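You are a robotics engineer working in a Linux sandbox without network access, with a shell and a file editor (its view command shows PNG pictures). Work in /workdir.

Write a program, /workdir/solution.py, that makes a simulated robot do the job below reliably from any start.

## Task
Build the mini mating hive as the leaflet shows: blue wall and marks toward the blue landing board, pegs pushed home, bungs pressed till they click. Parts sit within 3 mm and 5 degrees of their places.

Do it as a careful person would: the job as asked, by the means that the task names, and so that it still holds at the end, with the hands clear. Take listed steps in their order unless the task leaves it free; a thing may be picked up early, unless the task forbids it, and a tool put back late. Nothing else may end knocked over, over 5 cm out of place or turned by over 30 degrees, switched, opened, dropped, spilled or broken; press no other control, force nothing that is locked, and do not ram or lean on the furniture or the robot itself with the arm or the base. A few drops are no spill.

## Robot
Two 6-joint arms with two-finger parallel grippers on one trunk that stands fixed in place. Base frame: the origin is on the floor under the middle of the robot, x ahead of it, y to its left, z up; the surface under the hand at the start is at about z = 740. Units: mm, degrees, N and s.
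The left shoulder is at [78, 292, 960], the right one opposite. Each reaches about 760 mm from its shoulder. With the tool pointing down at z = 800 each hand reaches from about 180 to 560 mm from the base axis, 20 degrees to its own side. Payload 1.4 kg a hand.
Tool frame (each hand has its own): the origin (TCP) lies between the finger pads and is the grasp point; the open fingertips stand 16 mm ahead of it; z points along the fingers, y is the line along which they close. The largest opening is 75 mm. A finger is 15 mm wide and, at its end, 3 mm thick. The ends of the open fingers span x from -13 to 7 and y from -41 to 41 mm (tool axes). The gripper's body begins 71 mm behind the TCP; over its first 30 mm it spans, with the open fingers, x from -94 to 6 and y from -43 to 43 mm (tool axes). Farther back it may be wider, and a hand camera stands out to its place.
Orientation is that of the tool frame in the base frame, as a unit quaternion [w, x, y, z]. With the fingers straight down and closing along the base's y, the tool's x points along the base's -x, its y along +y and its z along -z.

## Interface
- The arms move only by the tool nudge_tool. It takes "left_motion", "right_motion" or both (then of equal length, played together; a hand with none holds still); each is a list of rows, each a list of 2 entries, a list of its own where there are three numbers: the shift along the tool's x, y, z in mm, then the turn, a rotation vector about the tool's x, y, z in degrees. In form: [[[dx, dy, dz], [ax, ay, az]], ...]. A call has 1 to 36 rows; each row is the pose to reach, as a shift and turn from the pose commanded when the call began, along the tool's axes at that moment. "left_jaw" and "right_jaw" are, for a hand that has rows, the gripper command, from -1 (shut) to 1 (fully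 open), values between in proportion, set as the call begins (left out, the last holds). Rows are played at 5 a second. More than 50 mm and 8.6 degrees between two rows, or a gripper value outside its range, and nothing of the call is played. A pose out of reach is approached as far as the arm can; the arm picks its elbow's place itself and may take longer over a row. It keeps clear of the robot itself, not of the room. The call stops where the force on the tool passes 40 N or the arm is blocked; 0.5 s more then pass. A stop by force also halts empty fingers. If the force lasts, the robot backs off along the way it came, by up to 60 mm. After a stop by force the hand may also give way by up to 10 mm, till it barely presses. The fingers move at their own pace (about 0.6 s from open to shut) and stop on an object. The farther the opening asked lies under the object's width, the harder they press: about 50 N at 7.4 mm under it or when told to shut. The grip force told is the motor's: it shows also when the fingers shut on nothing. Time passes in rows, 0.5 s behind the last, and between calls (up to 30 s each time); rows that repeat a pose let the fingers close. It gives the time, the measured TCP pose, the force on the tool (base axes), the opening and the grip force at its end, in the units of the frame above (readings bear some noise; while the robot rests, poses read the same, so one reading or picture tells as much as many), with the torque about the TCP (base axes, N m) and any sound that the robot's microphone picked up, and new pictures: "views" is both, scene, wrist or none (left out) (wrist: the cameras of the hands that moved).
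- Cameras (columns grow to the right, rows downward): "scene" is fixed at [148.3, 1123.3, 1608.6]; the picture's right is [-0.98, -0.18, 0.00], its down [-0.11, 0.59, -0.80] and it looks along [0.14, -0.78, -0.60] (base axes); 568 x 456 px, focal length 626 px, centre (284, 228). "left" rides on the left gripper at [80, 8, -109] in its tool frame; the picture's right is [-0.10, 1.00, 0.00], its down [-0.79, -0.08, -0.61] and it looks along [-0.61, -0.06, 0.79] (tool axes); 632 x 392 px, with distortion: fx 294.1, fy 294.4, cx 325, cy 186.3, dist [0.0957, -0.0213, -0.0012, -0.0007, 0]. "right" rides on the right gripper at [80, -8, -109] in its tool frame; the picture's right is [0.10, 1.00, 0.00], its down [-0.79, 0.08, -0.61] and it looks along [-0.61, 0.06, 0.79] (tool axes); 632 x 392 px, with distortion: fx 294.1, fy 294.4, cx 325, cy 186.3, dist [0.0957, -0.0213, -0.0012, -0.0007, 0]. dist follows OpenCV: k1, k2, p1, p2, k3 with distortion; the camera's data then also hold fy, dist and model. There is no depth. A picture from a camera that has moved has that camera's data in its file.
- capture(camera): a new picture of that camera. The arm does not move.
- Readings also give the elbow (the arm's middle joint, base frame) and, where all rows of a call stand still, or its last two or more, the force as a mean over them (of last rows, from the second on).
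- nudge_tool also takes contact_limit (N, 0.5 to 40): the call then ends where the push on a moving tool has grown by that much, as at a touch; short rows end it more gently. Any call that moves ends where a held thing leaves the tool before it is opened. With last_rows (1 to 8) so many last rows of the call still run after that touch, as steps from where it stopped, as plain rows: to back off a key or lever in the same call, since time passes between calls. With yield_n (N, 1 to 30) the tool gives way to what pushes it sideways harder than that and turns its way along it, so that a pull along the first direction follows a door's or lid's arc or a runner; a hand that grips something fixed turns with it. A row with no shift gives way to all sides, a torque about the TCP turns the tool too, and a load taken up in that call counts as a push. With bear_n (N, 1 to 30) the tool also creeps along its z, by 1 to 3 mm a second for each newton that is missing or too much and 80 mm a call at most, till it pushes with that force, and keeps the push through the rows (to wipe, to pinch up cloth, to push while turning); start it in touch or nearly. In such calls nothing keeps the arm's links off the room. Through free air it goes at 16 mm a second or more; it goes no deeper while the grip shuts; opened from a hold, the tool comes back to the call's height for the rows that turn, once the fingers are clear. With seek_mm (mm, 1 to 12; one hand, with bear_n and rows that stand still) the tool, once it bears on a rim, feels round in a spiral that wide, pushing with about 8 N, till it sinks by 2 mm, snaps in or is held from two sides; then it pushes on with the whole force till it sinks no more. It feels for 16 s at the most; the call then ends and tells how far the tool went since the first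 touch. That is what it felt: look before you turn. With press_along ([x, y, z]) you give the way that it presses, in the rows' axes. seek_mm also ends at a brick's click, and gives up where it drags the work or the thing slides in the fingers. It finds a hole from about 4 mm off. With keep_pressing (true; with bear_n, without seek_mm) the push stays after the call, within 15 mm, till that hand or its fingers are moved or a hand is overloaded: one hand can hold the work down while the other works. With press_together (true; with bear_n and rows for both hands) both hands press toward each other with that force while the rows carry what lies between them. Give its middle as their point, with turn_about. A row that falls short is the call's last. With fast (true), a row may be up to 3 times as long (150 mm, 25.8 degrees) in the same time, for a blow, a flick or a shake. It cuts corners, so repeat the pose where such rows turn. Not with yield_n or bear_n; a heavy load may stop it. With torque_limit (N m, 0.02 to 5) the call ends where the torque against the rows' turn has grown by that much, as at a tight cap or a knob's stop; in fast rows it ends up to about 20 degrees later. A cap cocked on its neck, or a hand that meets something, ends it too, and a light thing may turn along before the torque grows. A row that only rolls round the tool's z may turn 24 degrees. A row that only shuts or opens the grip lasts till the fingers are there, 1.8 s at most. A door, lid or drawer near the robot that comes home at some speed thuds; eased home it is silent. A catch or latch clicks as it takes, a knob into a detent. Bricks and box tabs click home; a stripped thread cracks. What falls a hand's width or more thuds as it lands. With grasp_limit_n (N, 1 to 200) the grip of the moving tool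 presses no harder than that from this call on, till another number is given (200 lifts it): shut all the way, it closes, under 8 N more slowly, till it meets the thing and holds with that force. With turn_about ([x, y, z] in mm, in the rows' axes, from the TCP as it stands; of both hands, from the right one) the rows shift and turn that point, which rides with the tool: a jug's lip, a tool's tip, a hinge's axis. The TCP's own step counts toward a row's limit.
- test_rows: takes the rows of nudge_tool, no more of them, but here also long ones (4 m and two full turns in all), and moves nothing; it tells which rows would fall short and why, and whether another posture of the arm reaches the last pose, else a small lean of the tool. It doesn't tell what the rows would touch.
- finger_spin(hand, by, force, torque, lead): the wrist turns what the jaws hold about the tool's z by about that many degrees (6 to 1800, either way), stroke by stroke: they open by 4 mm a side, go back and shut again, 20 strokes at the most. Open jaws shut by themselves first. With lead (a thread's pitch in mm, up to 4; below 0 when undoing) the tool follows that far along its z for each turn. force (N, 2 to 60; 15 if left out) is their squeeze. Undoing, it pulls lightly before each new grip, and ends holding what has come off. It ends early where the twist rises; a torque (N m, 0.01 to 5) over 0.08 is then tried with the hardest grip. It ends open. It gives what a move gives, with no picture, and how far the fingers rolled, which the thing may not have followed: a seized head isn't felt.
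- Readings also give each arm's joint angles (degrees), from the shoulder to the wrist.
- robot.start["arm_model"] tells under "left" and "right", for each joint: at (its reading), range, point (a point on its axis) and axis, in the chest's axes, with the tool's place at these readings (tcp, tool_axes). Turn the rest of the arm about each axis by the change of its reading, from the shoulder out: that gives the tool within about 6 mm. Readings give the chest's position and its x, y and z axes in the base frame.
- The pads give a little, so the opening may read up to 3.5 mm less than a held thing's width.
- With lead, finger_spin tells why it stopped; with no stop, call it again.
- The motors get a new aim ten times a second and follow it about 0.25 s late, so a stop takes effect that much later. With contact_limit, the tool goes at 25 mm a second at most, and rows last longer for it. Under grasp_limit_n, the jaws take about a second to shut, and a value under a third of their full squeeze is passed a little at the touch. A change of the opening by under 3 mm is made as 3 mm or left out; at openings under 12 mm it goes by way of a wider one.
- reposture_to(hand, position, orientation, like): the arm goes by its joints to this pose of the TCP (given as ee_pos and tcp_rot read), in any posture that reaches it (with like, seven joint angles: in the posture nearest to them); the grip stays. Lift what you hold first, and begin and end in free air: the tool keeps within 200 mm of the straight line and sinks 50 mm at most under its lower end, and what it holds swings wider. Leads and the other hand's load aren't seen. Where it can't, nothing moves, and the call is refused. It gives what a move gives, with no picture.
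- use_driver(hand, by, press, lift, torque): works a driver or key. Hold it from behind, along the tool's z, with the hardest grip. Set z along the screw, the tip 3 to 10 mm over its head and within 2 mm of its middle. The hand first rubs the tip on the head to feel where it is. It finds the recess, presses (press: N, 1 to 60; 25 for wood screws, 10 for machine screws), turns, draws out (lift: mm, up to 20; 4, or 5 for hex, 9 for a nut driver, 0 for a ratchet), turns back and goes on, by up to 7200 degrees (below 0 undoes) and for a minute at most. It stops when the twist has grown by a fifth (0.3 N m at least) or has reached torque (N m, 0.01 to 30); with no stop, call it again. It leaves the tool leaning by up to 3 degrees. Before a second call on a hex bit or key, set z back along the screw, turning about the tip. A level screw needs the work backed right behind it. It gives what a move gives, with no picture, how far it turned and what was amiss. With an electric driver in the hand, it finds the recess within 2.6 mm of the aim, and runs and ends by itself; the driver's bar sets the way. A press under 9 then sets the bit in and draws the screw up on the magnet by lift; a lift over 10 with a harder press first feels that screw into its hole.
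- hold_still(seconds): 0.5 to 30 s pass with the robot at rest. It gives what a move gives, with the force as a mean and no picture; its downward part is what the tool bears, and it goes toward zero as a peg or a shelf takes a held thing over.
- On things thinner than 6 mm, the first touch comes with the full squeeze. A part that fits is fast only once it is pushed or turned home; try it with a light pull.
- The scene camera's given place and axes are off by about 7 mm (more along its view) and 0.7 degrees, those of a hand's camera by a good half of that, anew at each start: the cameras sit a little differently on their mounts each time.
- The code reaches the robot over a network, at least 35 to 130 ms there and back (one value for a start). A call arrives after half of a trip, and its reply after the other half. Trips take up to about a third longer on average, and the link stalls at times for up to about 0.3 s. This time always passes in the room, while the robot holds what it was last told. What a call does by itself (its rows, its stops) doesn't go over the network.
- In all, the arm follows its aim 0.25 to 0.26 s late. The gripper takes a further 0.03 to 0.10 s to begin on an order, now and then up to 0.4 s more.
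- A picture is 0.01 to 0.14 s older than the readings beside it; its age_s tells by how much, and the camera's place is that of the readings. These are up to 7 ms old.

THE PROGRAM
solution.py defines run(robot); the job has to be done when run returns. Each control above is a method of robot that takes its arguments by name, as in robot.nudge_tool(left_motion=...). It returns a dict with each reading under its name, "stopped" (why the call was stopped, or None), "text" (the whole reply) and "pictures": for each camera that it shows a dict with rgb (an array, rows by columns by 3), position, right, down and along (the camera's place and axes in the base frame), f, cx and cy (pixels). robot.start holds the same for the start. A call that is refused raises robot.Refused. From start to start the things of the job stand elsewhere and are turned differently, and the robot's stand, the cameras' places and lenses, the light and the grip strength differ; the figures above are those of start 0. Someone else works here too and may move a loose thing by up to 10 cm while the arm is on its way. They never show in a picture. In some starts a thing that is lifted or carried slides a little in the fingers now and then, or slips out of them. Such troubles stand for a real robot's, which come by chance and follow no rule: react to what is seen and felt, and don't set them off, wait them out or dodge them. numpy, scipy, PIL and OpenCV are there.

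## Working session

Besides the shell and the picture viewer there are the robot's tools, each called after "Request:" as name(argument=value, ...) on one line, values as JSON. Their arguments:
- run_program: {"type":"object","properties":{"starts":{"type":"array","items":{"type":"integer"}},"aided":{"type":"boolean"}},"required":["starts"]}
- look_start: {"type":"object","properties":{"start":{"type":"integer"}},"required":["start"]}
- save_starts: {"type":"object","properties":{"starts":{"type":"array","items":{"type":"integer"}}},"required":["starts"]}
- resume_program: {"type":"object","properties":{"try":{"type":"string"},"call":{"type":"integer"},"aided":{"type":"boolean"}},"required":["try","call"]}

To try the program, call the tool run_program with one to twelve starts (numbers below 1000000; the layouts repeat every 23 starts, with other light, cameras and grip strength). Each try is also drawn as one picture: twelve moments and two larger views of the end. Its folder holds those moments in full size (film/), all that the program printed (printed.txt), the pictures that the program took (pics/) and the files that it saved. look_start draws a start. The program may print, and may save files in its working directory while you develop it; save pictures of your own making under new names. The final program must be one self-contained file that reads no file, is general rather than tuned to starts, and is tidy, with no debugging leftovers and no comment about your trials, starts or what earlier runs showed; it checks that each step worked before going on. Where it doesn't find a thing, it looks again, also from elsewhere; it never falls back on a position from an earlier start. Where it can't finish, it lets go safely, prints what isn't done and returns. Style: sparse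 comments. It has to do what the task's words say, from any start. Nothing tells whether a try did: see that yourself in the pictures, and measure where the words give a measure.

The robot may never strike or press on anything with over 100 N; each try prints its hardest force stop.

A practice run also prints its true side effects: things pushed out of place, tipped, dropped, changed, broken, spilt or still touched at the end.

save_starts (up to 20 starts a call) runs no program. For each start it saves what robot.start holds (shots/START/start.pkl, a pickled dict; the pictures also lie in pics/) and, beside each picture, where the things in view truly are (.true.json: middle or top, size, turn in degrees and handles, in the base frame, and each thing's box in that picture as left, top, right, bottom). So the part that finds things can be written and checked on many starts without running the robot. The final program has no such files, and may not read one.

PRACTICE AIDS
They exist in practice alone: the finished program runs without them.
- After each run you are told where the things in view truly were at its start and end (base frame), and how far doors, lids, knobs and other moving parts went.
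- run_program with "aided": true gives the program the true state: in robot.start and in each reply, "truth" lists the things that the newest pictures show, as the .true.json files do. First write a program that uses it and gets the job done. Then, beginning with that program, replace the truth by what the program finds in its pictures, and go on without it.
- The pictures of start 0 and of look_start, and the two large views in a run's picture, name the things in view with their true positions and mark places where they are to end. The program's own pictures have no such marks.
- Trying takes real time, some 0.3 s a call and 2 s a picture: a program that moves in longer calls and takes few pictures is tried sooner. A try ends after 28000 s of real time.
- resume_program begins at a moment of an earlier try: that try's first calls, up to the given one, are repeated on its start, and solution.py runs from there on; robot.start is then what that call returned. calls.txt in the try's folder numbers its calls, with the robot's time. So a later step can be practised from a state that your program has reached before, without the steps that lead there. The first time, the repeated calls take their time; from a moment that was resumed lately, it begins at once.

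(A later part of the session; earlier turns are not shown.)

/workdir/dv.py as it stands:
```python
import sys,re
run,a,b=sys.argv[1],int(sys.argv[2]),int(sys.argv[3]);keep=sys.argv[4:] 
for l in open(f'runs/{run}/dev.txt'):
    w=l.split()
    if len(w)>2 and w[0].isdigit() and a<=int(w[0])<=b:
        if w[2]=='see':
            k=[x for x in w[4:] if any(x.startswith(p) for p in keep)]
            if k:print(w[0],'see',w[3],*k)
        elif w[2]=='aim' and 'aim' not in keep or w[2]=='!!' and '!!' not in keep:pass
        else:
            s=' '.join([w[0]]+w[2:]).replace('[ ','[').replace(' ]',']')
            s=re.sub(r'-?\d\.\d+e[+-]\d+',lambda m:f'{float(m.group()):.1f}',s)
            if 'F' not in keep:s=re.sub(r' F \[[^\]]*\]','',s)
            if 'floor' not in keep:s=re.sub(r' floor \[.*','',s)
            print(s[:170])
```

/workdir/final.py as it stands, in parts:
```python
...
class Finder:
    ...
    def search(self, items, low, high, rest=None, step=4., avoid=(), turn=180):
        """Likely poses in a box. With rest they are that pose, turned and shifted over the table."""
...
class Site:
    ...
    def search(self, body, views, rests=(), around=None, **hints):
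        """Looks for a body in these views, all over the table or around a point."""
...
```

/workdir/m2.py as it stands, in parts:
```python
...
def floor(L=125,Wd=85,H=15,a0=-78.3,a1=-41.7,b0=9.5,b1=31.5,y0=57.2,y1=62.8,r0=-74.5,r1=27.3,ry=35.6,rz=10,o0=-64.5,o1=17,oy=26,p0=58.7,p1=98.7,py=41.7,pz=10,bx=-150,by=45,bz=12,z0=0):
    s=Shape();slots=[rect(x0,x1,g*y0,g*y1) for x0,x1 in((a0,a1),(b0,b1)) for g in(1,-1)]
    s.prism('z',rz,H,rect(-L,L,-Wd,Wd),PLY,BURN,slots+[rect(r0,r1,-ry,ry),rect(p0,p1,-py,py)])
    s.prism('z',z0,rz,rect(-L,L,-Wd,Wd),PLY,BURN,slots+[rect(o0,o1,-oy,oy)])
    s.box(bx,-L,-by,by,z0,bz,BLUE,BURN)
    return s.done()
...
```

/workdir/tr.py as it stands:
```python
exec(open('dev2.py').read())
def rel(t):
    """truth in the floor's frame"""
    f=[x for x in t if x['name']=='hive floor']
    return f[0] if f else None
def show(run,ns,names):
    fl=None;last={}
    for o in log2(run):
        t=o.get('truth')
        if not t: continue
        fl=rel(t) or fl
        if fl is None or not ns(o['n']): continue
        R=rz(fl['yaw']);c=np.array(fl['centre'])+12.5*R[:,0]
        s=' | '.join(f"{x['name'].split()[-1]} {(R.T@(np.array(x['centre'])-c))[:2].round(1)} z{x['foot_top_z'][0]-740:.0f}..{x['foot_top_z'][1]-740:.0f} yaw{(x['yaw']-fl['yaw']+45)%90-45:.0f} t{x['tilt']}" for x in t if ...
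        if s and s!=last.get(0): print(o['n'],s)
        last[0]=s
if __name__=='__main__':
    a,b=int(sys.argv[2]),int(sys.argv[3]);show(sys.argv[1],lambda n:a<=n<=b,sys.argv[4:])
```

```bash
cd /workdir && cat src/c_parts.py
```

```text
PLY, BURNT, RACK, PINE = (228, 200, 170), (45, 30, 22), (185, 130, 85), (235, 220, 175)
BLUE, GREEN, ORANGE, YELLOW, WHITE = (60, 120, 200), (50, 125, 60), (190, 100, 25), (230, 200, 55), (215, 213, 210)
RED, BRICK, STEEL, GLASS, BLACK, WAX = (205, 50, 48), (195, 90, 60), (100, 100, 102), (112, 110, 102), (38, 38, 40), (180, 140, 35)
PRINT, GREY = (205, 200, 195), (90, 90, 91)
NOTCHES = (-75, -41, -7, 27)
COLLARS = ((-58, 0), (74, 30))
WALL_PITCH, FRAME_PITCH = 33.2, 38


def floor_shape():
    slots = [rect(x0, x1, y - 2.8, y + 2.8) for x0, x1 in ((-78.4, -41.6), (8.6, 31.4)) for y in (60, -60)]
    outline, shape = rect(-125, 125, -85, 85), Shape()
    shape.prism("z", 10, 15, outline, PLY, BURNT, slots + [rect(-74.8, 26.8, -35.8, 35.8), rect(58.25, 98.75, -41.75, 41.75)])
    shape.prism("z", 0, 10, outline, PLY, BURNT, slots + [rect(-66, 18, -27, 27)])
    for x0, x1, top in ((-125, -74.8, 15), (-74.8, -66, 10), (18, 26.8, 10), (26.8, 58, 15), (58, 99, 10), (99, 125, 15)):
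        shape.block(x0, x1, -42, 42, 0, top)
    for s in (1, -1):
        shape.block(-125, 125, s * 35.8, s * 85, 0, 15).block(-66, 18, s * 27, s * 35.8, 0, 10)
    return shape.box(-150, -125, -45, 45, 0, 15, BLUE, BURNT).done()


def cut(x, half, z0, z1, flare, depth):
    """Outline of a slot from its mouth at z0 to z1, from low x to high x."""
    neck = z0 + np.sign(z1 - z0) * depth
    return [(x - half - flare, z0), (x - half, neck), (x - half, z1), (x + half, z1), (x + half, neck), (x + half + flare, z0)]


def long_wall_shape():
    notches = [p for x in NOTCHES for p in cut(x, 6.45, 114, 106.5, 1.8, 3.5)]
    slots = [cut(x, 2.8, 114, 63.6, 2.4, 4) for x in (-102.5, 54.5, 102.5)]
    tabs = [p for x, w in ((20, 11), (-60, 18)) for p in ((x + w, 14), (x + w, 4), (x + w - 3, 0), (x - w + 3, 0), (x - w, 4), (x - w, 14))]
    outline = [(-118, 14), (-118, 114), *slots[0], *notches, *slots[1], *slots[2], (118, 114), (118, 14), *tabs]
    shape = Shape().prism("y", -2.5, 2.5, outline, PLY, BURNT).block(-118, 118, -2.5, 2.5, 14, 106.5)
    for x0, x1 in ((-118, -81.5), (33.5, 118)):
        shape.block(x0, x1, -2.5, 2.5, 106.5, 114)
    for x in NOTCHES[:3]:
        shape.block(x + 6.5, x + 27.5, -2.5, 2.5, 106.5, 114).grip("x")
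    for x0, x1 in ((-78, -42), (9, 31)):
        shape.block(x0, x1, -2.5, 2.5, 0, 14).grip("x", x0, x1, -2.5, 2.5, 0, 12)
    return shape.grip("y", -118, 118, -2.5, 2.5, 14, 110).done()


def cross_wall_outline(middle):
    return [(-75.5, 100), (-75.5, 0), *cut(-60, 2.8, 0, 50, 1.5, 5), *middle, *cut(60, 2.8, 0, 50, 1.5, 5), (75.5, 0), (75.5, 100)]


def end_wall_shape(colour):
    outline = cross_wall_outline([(-11.8, 0), (-11.8, 16.2), (11.8, 16.2), (11.8, 0)]) + mirrored([(14, 100), (14, 119), (11, 123)])
    shape = Shape().prism("y", -2.5, 2.5, outline, colour, BURNT, [rect(-5.7, 5.7, 107.4, 114.6)])
    for s in (1, -1):
        guide = [(s * x, y) for x, y in ((23.3, -2.5), (29, -2.5), (29, -9.5), (16, -9.5), (16, -7.8), (23.3, -7.8))]
        shape.prism("z", 0, 50, guide, PLY)
    shape.block(-75.5, 75.5, -2.5, 2.5, 0, 100).grip("y").block(-14, 14, -2.5, 2.5, 100, 123).grip("xy")
    return shape.block(-29, 29, -9.5, -2.5, 0, 50).done()


def partition_shape():
    gaps = [rect(s * 4, s * 44, z - 2.5, z + 2.5) for s in (1, -1) for z in (63.4, 73.6, 83.8)]
    return Shape().prism("y", -2.5, 2.5, cross_wall_outline([]), ORANGE, BURNT, gaps).block(-75.5, 75.5, -2.5, 2.5, 0, 100).grip("y").done(HALF_TURN)


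def screen_shape():
    gaps = [rect(x - 1.35, x + 1.35, s * 8, s * 26) for x in (-39, 39) for s in (1, -1)]
    shape = Shape().prism("z", 0, 3.4, rect(-50, 50, -35, 35), STEEL, holes=gaps).block(-50, 50, -35, 35, 0, 3.4).grip("z")
    return shape.box(-25, 25, -3.8, 3.8, 3.4, 20, STEEL).grip("xy").done(HALF_TURN)


def cup_shape():
    shape = Shape().prism("z", 0, 97, rect(-40.2, 40.2, -18.8, 18.8), WHITE, holes=[rect(-38.3, 38.3, -16.6, 16.6)], top=rect(-40.7, 40.7, -19.1, 19.1))
    for s in (1, -1):
        shape.block(s * 38.4, s * 41, -19.5, 19.5, 0, 97).grip("x").block(-41, 41, s * 16.9, s * 19.5, 0, 97).grip("y")
    return shape.block(-41, 41, -19.5, 19.5, 0, 3.4).grip("y", -41, 41, -19.5, 19.5, 0, 97).done(HALF_TURN)


def ladder_shape():
    return Shape().box(-36.1, 36.1, -15.1, 15.1, 0, 3.4, BLACK).grip("yz").box(-33.9, 33.9, -2, 2, 3.4, 99, BLACK).grip("y").done(HALF_TURN)


def frame_shape():
    shape = Shape().box(-56.5, 56.5, -9, 9, 64, 76, PINE).grip("yz").box(-45, 45, -8, 8, 0, 5.7, PINE).box(-45, 45, -1, 1, 5.7, 64, WAX)
    for s in (1, -1):
        shape.box(s * 56.5, s * 65.5, -6, 6, 69, 76, PINE).box(s * 45, s * 51, -8, 8, 0, 64, PINE).grip("xy")
    return shape.done(HALF_TURN)


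def slide_shape(colour):
    vents = [rect(-11, 11, z - 2, z + 2) for z in (6.1, 12.6)] if colour == YELLOW else []
    shape = Shape().prism("y", -1.5, 1.5, mirrored([(17.7, 0), (20, 3), (20, 96)]), colour, holes=vents).block(-20, 20, -1.5, 1.5, 0, 96).grip("xy")
    for x, z, face in itertools.product(range(-12, 13, 6), (30, 36, 42), (1, -1) if colour == WHITE else ()):
        shape.mark("y", 1.5 * face, face, rect(x - 1.2, x + 1.2, z - 1.2, z + 1.2), BURNT)
    return shape.box(-6.9, 6.9, -18.4, -1.5, 72.5, 95.7, colour).grip("x").done()


def top_plate(length, width, thickness, face, edge, holes):
    slots = [rect(x - 3.2, x + 3.2, -14.7, 14.7) for x in (-102.5, 102.5)]
    shape = Shape().prism("z", 0, thickness, rect(-length, length, -width, width), face, edge, slots + holes)
    return shape.block(-length, length, -width, width, 0, thickness).grip("z").mark("z", thickness, 1, ring(-92, -45, 15, 6), BLUE)


def cover_shape():
    shape = top_plate(113, 67.5, 3, GLASS, GLASS, [])
    for x, y in COLLARS:
        shape.prism("z", 3, 23, ring(x, y, 14.1), WHITE, GLASS, [ring(x, y, 10.4)]).block(x - 14, x + 14, y - 14, y + 14, 3, 23).round_grip("xy")
    return shape.done()


def lid_shape():
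    return top_plate(125, 75, 5, PLY, BURNT, [ring(x, y, 15.6) for x, y in COLLARS]).box(-21.6, 27.6, -7.5, 7.5, 5, 26.6, BRICK).grip("xy").done()


def peg_shape():
    shape = Shape().prism("z", 0, 4.9, [(0, -5), (16, -5), (24.4, -3), (24.4, 3), (16, 5), (0, 5)], BRICK).block(0, 24.4, -5, 5, 0, 5).grip("yz")
    return shape.box(-15.6, 0, -10, 10, 0, 19.7, BRICK).grip("xyz").done()


def bung_shape():
    shape = Shape().prism("z", 0, 14.5, ring(0, 0, 16.5), RED).prism("z", -12, 0, ring(0, 0, 8.7), RED, top=ring(0, 0, 10.2))
    shape.block(-16.5, 16.5, -16.5, 16.5, 0, 14.5).round_grip("x").block(-9.4, 9.4, -9.4, 9.4, -12, 0).round_grip("x")
    return shape.grip("z", -6, 6, -6, 6, -12, 14.5).done(range(0, 360, 18))


def small_rack_shape():
    shape = Shape().box(-24, 140, -44, 44, 0, 10, RACK).block(40, 76, -44, 44, 10, 25)
    for y, s in itertools.product((26, -20), (1, -1)):
        shape.box(-17, 17, y + s * 3.8, y + s * 9, 10, 50, RACK)
    return shape.prism("z", 10, 25, rect(40, 76, -44, 44), RACK, holes=[rect(47.5, 68.5, y - 10.5, y + 10.5) for y in (23, -23)]).done()


def rack_shape(length, rim, pitch, count, post):
    shape, (x0, x1, y0, y1, top) = Shape().box(-length, length, -rim, (count - 1) * pitch + rim, 0, 10, RACK), post
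    for k, sx, sy in itertools.product(range(count), (1, -1), (1, -1)):
        shape.box(sx * x0, sx * x1, k * pitch + sy * y0, k * pitch + sy * y1, 10, top, RACK)
    return shape.done()


def leaflet_shape():
    return Shape().prism("y", 0, 3, rect(-210, 210, 0, 297), PRINT).block(-210, 210, 0, 60, 0, 297).done()


def room_shape(table):
    """What surrounds a table with this outline, and the robot's own plate and shoulders."""
    shape = Shape().prism("z", TABLE_Z - 3, TABLE_Z - 2, rect(-900, 2500, -2500, 2500), GREY, holes=[table])
    shape.box(-160, 163, -440, 440, 790, 857, GREY).block(-160, 165, -440, 440, 857, 869).block(10, 110, 250, 350, 857, 1000).block(10, 110, -350, -250, 857, 1000)
    return shape.block(0, 1200, -1200, 1200, TABLE_Z - 200, TABLE_Z).done()
```

```bash
cd /workdir && cat > sw.py <<'E'
import re,glob,sys,collections,numpy as np
rows=[]
for d in sorted(glob.glob('runs/02[67]_start*')):
    last={}
    for l in open(d+'/dev.txt'):
        m=re.search(r'sweep \[\s*(\S+)\s+(\S+)\s*\] (\S+) (\S+) \[\s*(\S+)\s+(\S+)\s+(\S+)\s*\]',l)
        if m:
            w=np.array([float(m[1]),float(m[2])]); p=np.array([float(m[5]),float(m[6])])
            ax=int(abs(w).argmax()); prev=last.get(ax)
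            last[ax]=(round(p@w,1),float(m[3]),round(p@w-prev[0],1) if prev else 9)
        m=re.search(r'ENTER (\w+ ?[a-z]*) (\S+) try (\d) (\w+)',l)
        if m:
            if last: rows.append((d[5:],m[1],m[3],m[4],dict(last)))
            last={}
        if ' land ' in l: last={}
for name in sorted({r[1] for r in rows}):
    rs=[r for r in rows if r[1]==name and not (r[0]=='027_start41' and name=='cup') and not (r[0]=='027_start32' and name=='lid')]
    print('==',name,len(rs),sum(r[3]=='ok' for r in rs))
    tab=collections.defaultdict(lambda:[0,0])
    for r in rs:
        k=min(v[0] for v in r[4].values())
        b=int(np.clip(np.floor(k),-4,1))
        tab[b][0]+=1; tab[b][1]+=r[3]=='ok'
    print({k:tuple(v) for k,v in sorted(tab.items())})
    if name in('screen','cup','lid','cover'):
        for r in rs:
            if r[3]=='no': print('  ',r[0],r[2],{k:tuple(map(float,v)) for k,v in r[4].items()})
E
python3 sw.py; grep -n "Seat(" src/*.py | cut -c1-220; sed -n '/def bear/,/def click_home/p' src/h_hand.py
```

```text
== bung 20 17
{-4: (19, 16), 1: (1, 1)}
== cover 22 12
{-1: (2, 1), 1: (20, 11)}
   026_start29 0 {0: (2.8, 1.6, 2.4)}
   026_start30 0 {0: (2.3, 1.6, 2.6)}
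   026_start31 0 {0: (2.6, 0.6, 1.6)}
   026_start34 0 {0: (2.3, 1.6, 2.4)}
   026_start35 0 {0: (2.6, 1.6, 2.4)}
   026_start38 0 {0: (2.0, 0.6, 2.4)}
   026_start45 0 {0: (2.3, 1.6, 2.7)}
   027_start36 0 {0: (2.6, 2.1, 2.1)}
   027_start44 0 {0: (-0.9, 2.1, 1.0)}
   027_start61 0 {0: (2.7, 1.1, 1.7)}
== cup 23 13
{-3: (1, 0), 0: (1, 0), 1: (21, 13)}
   026_start24 0 {0: (3.5, 2.1, 1.6), 1: (-2.5, 2.1, 1.0)}
   026_start30 0 {0: (2.1, 1.1, 1.9), 1: (2.4, 1.6, 1.7)}
   026_start35 0 {0: (4.4, 1.1, 3.8), 1: (3.3, 1.6, 6.3)}
   026_start38 0 {0: (2.2, 0.6, 1.6), 1: (3.9, 1.6, 6.5)}
   026_start40 0 {0: (3.8, 1.6, 3.3), 1: (11.6, 1.6, 14.7)}
   026_start42 0 {0: (4.3, 0.6, 2.5), 1: (2.5, 0.6, 2.2)}
   027_start25 0 {0: (2.8, 0.6, 1.2), 1: (4.6, 1.6, 6.2)}
   027_start27 0 {0: (2.8, 0.6, 9.0), 1: (0.8, 2.1, 0.0)}
   027_start33 0 {0: (3.4, 1.6, 4.3), 1: (3.1, 0.6, 2.5)}
   027_start37 0 {0: (5.2, 1.6, 4.6), 1: (3.8, 1.6, 5.8)}
== lid 25 7
{-1: (1, 1), 0: (4, 1), 1: (20, 5)}
   026_start24 0 {0: (2.1, 1.1, 3.1)}
   026_start24 1 {0: (2.4, 1.1, 2.8)}
   026_start29 0 {0: (2.2, 0.6, 0.4)}
   026_start30 0 {0: (2.4, 1.6, 3.0)}
   026_start31 0 {0: (2.3, 2.1, 3.4)}
   026_start34 0 {0: (2.8, 1.6, 3.3)}
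   026_start35 0 {0: (2.3, 1.1, 2.4)}
   026_start38 0 {0: (3.0, 2.1, 1.7)}
   026_start38 0 {0: (1.3, 2.1, -0.2)}
   026_start40 0 {0: (2.8, 0.6, 2.3)}
   026_start42 0 {0: (1.9, 2.1, 0.1)}
   027_start25 0 {0: (2.2, 2.1, 2.8)}
   027_start27 0 {0: (2.4, 1.6, 3.9)}
   027_start33 0 {0: (2.7, 2.1, 4.5)}
   027_start36 0 {0: (2.3, 0.6, 9.0)}
   027_start37 0 {0: (0.0, 2.1, 0.5)}
   027_start43 0 {0: (0.1, 2.1, 1.1)}
   027_start44 0 {0: (0.3, 2.1, 0.5)}
== long wall 48 45
{-1: (1, 1), 0: (7, 7), 1: (40, 37)}
== screen 32 19
{-4: (1, 0), -3: (4, 1), -2: (6, 1), -1: (3, 2), 0: (1, 1), 1: (17, 14)}
   026_start26 0 {0: (4.0, 2.1, 3.3), 1: (-1.5, 2.1, 0.9)}
   026_start34 0 {0: (2.0, 2.1, 0.9), 1: (-2.4, 2.1, 1.1)}
   027_start36 0 {0: (2.6, 2.1, 1.2), 1: (-1.9, 2.1, 0.9)}
   027_start43 0 {0: (3.7, 2.1, 2.0), 1: (-1.5, 2.1, 0.8)}
   027_start43 1 {0: (5.1, 2.1, 4.8), 1: (-2.7, 2.1, 0.4)}
   027_start43 2 {0: (6.3, 2.1, 5.5), 1: (-4.8, 2.1, 0.5)}
   027_start43 3 {0: (7.0, 0.6, 5.7), 1: (2.0, 0.6, 0.3)}
   027_start43 4 {0: (2.0, 0.6, 9.0), 1: (2.4, 1.1, 0.5)}
   027_start43 5 {0: (4.8, 0.6, 3.5), 1: (3.4, 0.6, 9.0)}
   027_start43 0 {0: (2.4, 1.6, 0.8), 1: (-2.1, 2.1, 0.9)}
   027_start43 1 {0: (2.0, 0.6, 0.1), 1: (-1.5, 2.1, 1.0)}
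   027_start44 0 {0: (-1.1, 2.1, 1.1), 1: (1.3, 2.1, -0.1)}
   027_start44 1 {0: (-1.0, 2.1, 1.1), 1: (1.6, 2.1, -0.1)}
src/j_route.py:11:SEATS = [Seat("screen", pose([-24, 0, 10]), [5], (1, 1), shy=(2.5, 2.5), dip=(2.5, 3.5)),
src/j_route.py:12:         *[Seat("long wall", pose([0, y, 1]), [14], (1.5, .5), shy=(0, 1.5), dip=(0, 4)) for y in (60, -60)],
src/j_route.py:13:         Seat("blue wall", pose([-102.5, 0, 15], rz(-90)), [100, 50], (1.6, 1.3), SIDES),
src/j_route.py:14:         Seat("green wall", pose([102.5, 0, 15], rz(90)), [100, 50], (1.6, 1.3), SIDES),
src/j_route.py:15:         Seat("partition", pose([54.5, 0, 15], rz(90)), [100, 50], (1.6, 1.3), SIDES),
src/j_route.py:16:         Seat("cup", pose([78.5, 0, 10], rz(90)), [128, 105, 5], (1.2, 1.1), shy=(1.6, 2.5), dip=(1.5, 2.5), hover=(0, 0, 150), tilt=-14, bite=3.6),
src/j_route.py:17:         Seat("ladder", pose([78.5, 0, 14.2], rz(90)), [126, 95], (.9, 1.2), ("cup",)),
src/j_route.py:18:         *[Seat("frame", pose([x, 0, 38.5], rz(90)), [78, 13], (1.3, 1), SIDES) for x in NOTCHES],
src/j_route.py:19:         Seat("yellow slide", pose([-107.5, 0, 15], rz(-90)), [50], (.6, 2), ENDS[:1], drops=(0, 14, 28), hover=(-13, 0, 66)),
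src/j_route.py:20:         Seat("white slide", pose([107.5, 0, 15], rz(90)), [50], (.6, 2), ENDS[1:], drops=(0, 14, 28), hover=(13, 0, 66)),
src/j_route.py:21:         Seat("cover", pose([0, 0, 115]), [23], (1, 1.5), ENDS, (1.8, 0), (-.6, 0), bite=1.3, sink=9),
src/j_route.py:22:         Seat("lid", pose([0, 0, 118]), [20], (1, 1), ENDS, (1.8, 0), (-.6, 0), bite=1.1, sink=9),
src/j_route.py:23:         *[Seat("peg", pose([105 * s, 0, 123], rz(90 + 90 * s)), [23.5], (1, 1.2), (end,), way=np.array([s, 0, 0])) for s, end in zip((-1, 1), ENDS)],
src/j_route.py:24:         *[Seat("bung", pose([x, y, 138]), [12], (1.1, 1.1), ("cover",), bite=.8) for x, y in COLLARS]]
src/l_job.py:261:            Fitting(self, hand, self.room, Seat("table", move.details)).run()
    def bear(self, point, force, shift=np.zeros(3)):
        """Pushes with a point of the tool while shoulder and wrist shift it a little."""
        q, step = self.link, self.swing(self.link, point, shift)
        ways = np.sign(step + SHOULDER * .03)
        command = q + step + self.lead(q, ways)[0] + self.give(q, point, force)
        self.send(self.command + np.outer([.25, .45, .6, .75, .9, 1, 1], command - self.command))

    def click_home(self, point):
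```

```bash
cd /workdir && python3 dv.py 027_start41 205 252 gre 2>&1 | cut -c1-200 | head -60; python3 tr.py 027_start41 205 224 vent 2>&1 | cut -c1-200 | head; python3 dv.py 027_start43 637 668 whi '!!' 2>&1 | cut -c1-200 | head -60
```

```text
205 see l gre:74/186
205 in hand [38.9 -0.2 82.9 0. -149.6 -0.3]
205 move green wall left seat 0.2
207 STAGED DROP green wall [444. 251. 873.]
210 TROUBLE Trouble('staged drop')
211 DROPPED green wall
211 find green wall
220 see lrrl gre:23/1209
220 search green wall 0.83 True [441. 251. 751.] [4. 7. 118.]
220 moved by [32.7 179.]
220 pick green wall left seat 2.2 lean 0,0 w 28.0 [0. 4. 119. 110. 110. -30.]
222 see l gre:94/264
224 see l gre:91/294
226 at grasp [1.3 0.4 0.5 0.1 0.1 0.1] 50.0
227 width 27.4 28.0 51.9
229 see l gre:90/382
229 in hand [53.8 0.3 104.9 -110.8 -110.3 29.7]
229 move green wall left seat 0.2
230 q left [44. 40. 49. 70. 69. -39.]
232 see rl gre:75/671
232 in hand [53.8 0.2 104.8 -110.8 -110.3 29.7]
234 see rl gre:74/453
234 in hand [53.8 0.2 104.9 -110.8 -110.3 29.7]
234 line 106.2 [1. -1.2 106.] [0.2 -0.1 -0.1]
236 see rl gre:76/450
236 in hand [53.8 0.2 105. -110.8 -110.3 29.7]
236 line 105.2 [-0.1 0.5 104.4] [0.6 0. -0.2]
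237 ENTER green wall 100 try 0 ok 93.2 [0.3 -1.3 93.1] [-0.1 0.1 0.]
239 see rl gre:75/310
239 in hand [54. 0.2 104.7 -110.7 -110.3 29.7]
239 line 54.4 [0.4 -1.4 54.4] [0. 0.1 -0.]
241 see rl gre:75/310
241 in hand [53.9 0.2 104.7 -110.8 -110.3 29.7]
241 line 55.9 [0.6 2.3 54.7] [0.9 -0.2 -0.]
246 ENTER green wall 50 try 0 ok 43.7 [-0.3 0.2 43.5] [0.1 -0.1 0.]
247 lowered 1.2 [0.2 -0.1 1.2] [-0. -0. 0.1]
248 lowered 0.6 [0.5 0.1 0.5] [0. -0.1 0.1]
252 see rl gre:87/280
252 deviation [0.6 0.2] [-0.6 0.1 0.2 0.2 0. 0.1] 0.0
252 DONE green wall
252 CHECKPOINT 5 cpu 114 rss 278
252 pick partition left seat 0.9 lean 0,0 w 5.0 [-11. 0. 91. 0. 165. 0.]
205 wall [-274.2   70.2] z57..180 yaw14 t0 | slide [  10.4 -146.9] z10..106 yaw0 t1
206 wall [-274.2   71.2] z57..181 yaw14 t0 | slide [  10.4 -146.9] z10..106 yaw0 t1
207 wall [-219.    74.3] z120..267 yaw25 t10 | slide [  10.4 -146.9] z10..106 yaw0 t1
208 wall [-227.2   69.5] z10..134 yaw26 t6 | slide [  10.4 -146.9] z10..106 yaw0 t1
637 deviation [0.4 0.3] [0.1 -0. -0. 0. 0.3 0.1] 0.0
637 DONE yellow slide
637 CHECKPOINT 13 cpu 157 rss 289
637 pick white slide left pass 14.2 lean 0,0 w 40.0 [0. 13. 27. 69. -69. 69.]
639 see l whi:100/148
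640 !! None ['left hand out of reach, approached as far as the arm can: row 5 (row 5: the arm would meet the other arm; short by 8.0 mm and 0.0 degrees)']
640 surprise 142 [0.3 0.8 1.2 -2.1 0.6] [1 1 1 1 0 1]
641 see l whi:100/129
643 !! None ['left hand out of reach, approached as far as the arm can: row 2 (row 2: the arm would meet the other arm; short by 4.0 mm and 0.0 degrees)']
643 surprise 1760 [1.1 4.6 1.2 -6. 1.4] [1 1 1 1 0 1]
643 at grasp [0.9 -1.1 -42.5 0.1 0.1 0.3] 57.0
645 !! None ['left hand out of reach, approached as far as the arm can: row 2 (row 2: the arm would meet the other arm; short by 4.0 mm and 0.0 degrees)']
646 see l whi:100/155
648 !! None ['left hand out of reach, approached as far as the arm can: row 1 (row 1: the arm would meet the other arm; short by 5.0 mm and 0.0 degrees)']
648 surprise 1621 [1. 4.7 0.8 -5.5 1.3] [1 1 1 1 0 1]
648 at grasp [0.9 -0.5 -40.9 0.2 -0. 0.3] 57.0
650 !! None ['left hand out of reach, approached as far as the arm can: row 2 (row 2: the arm would meet the other arm; short by 3.0 mm and 0.0 degrees)']
651 see l whi:100/159
653 !! None ['left hand out of reach, approached as far as the arm can: row 1 (row 1: the arm would meet the other arm; short by 6.0 mm and 1.0 degrees)']
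653 surprise 1536 [1. 4.4 1. -5.6 1.4] [1 1 1 1 0 1]
653 at grasp [1.3 -0.1 -39.5 -0. 0.1 0.4] 57.0
655 TROUBLE Mislaid('the white slide is not where it was thought to be')
655 find white slide
664 see lrll whi:94/552
664 search white slide 0.93 True [527. 105. 742.] [77. -1. -1.]
664 moved by [1.2 0.1]
664 pick white slide left pass 13.4 lean 0,0 w 40.0 [0. 13. 65. 80. -80. 62.]
667 see l whi:95/170
```

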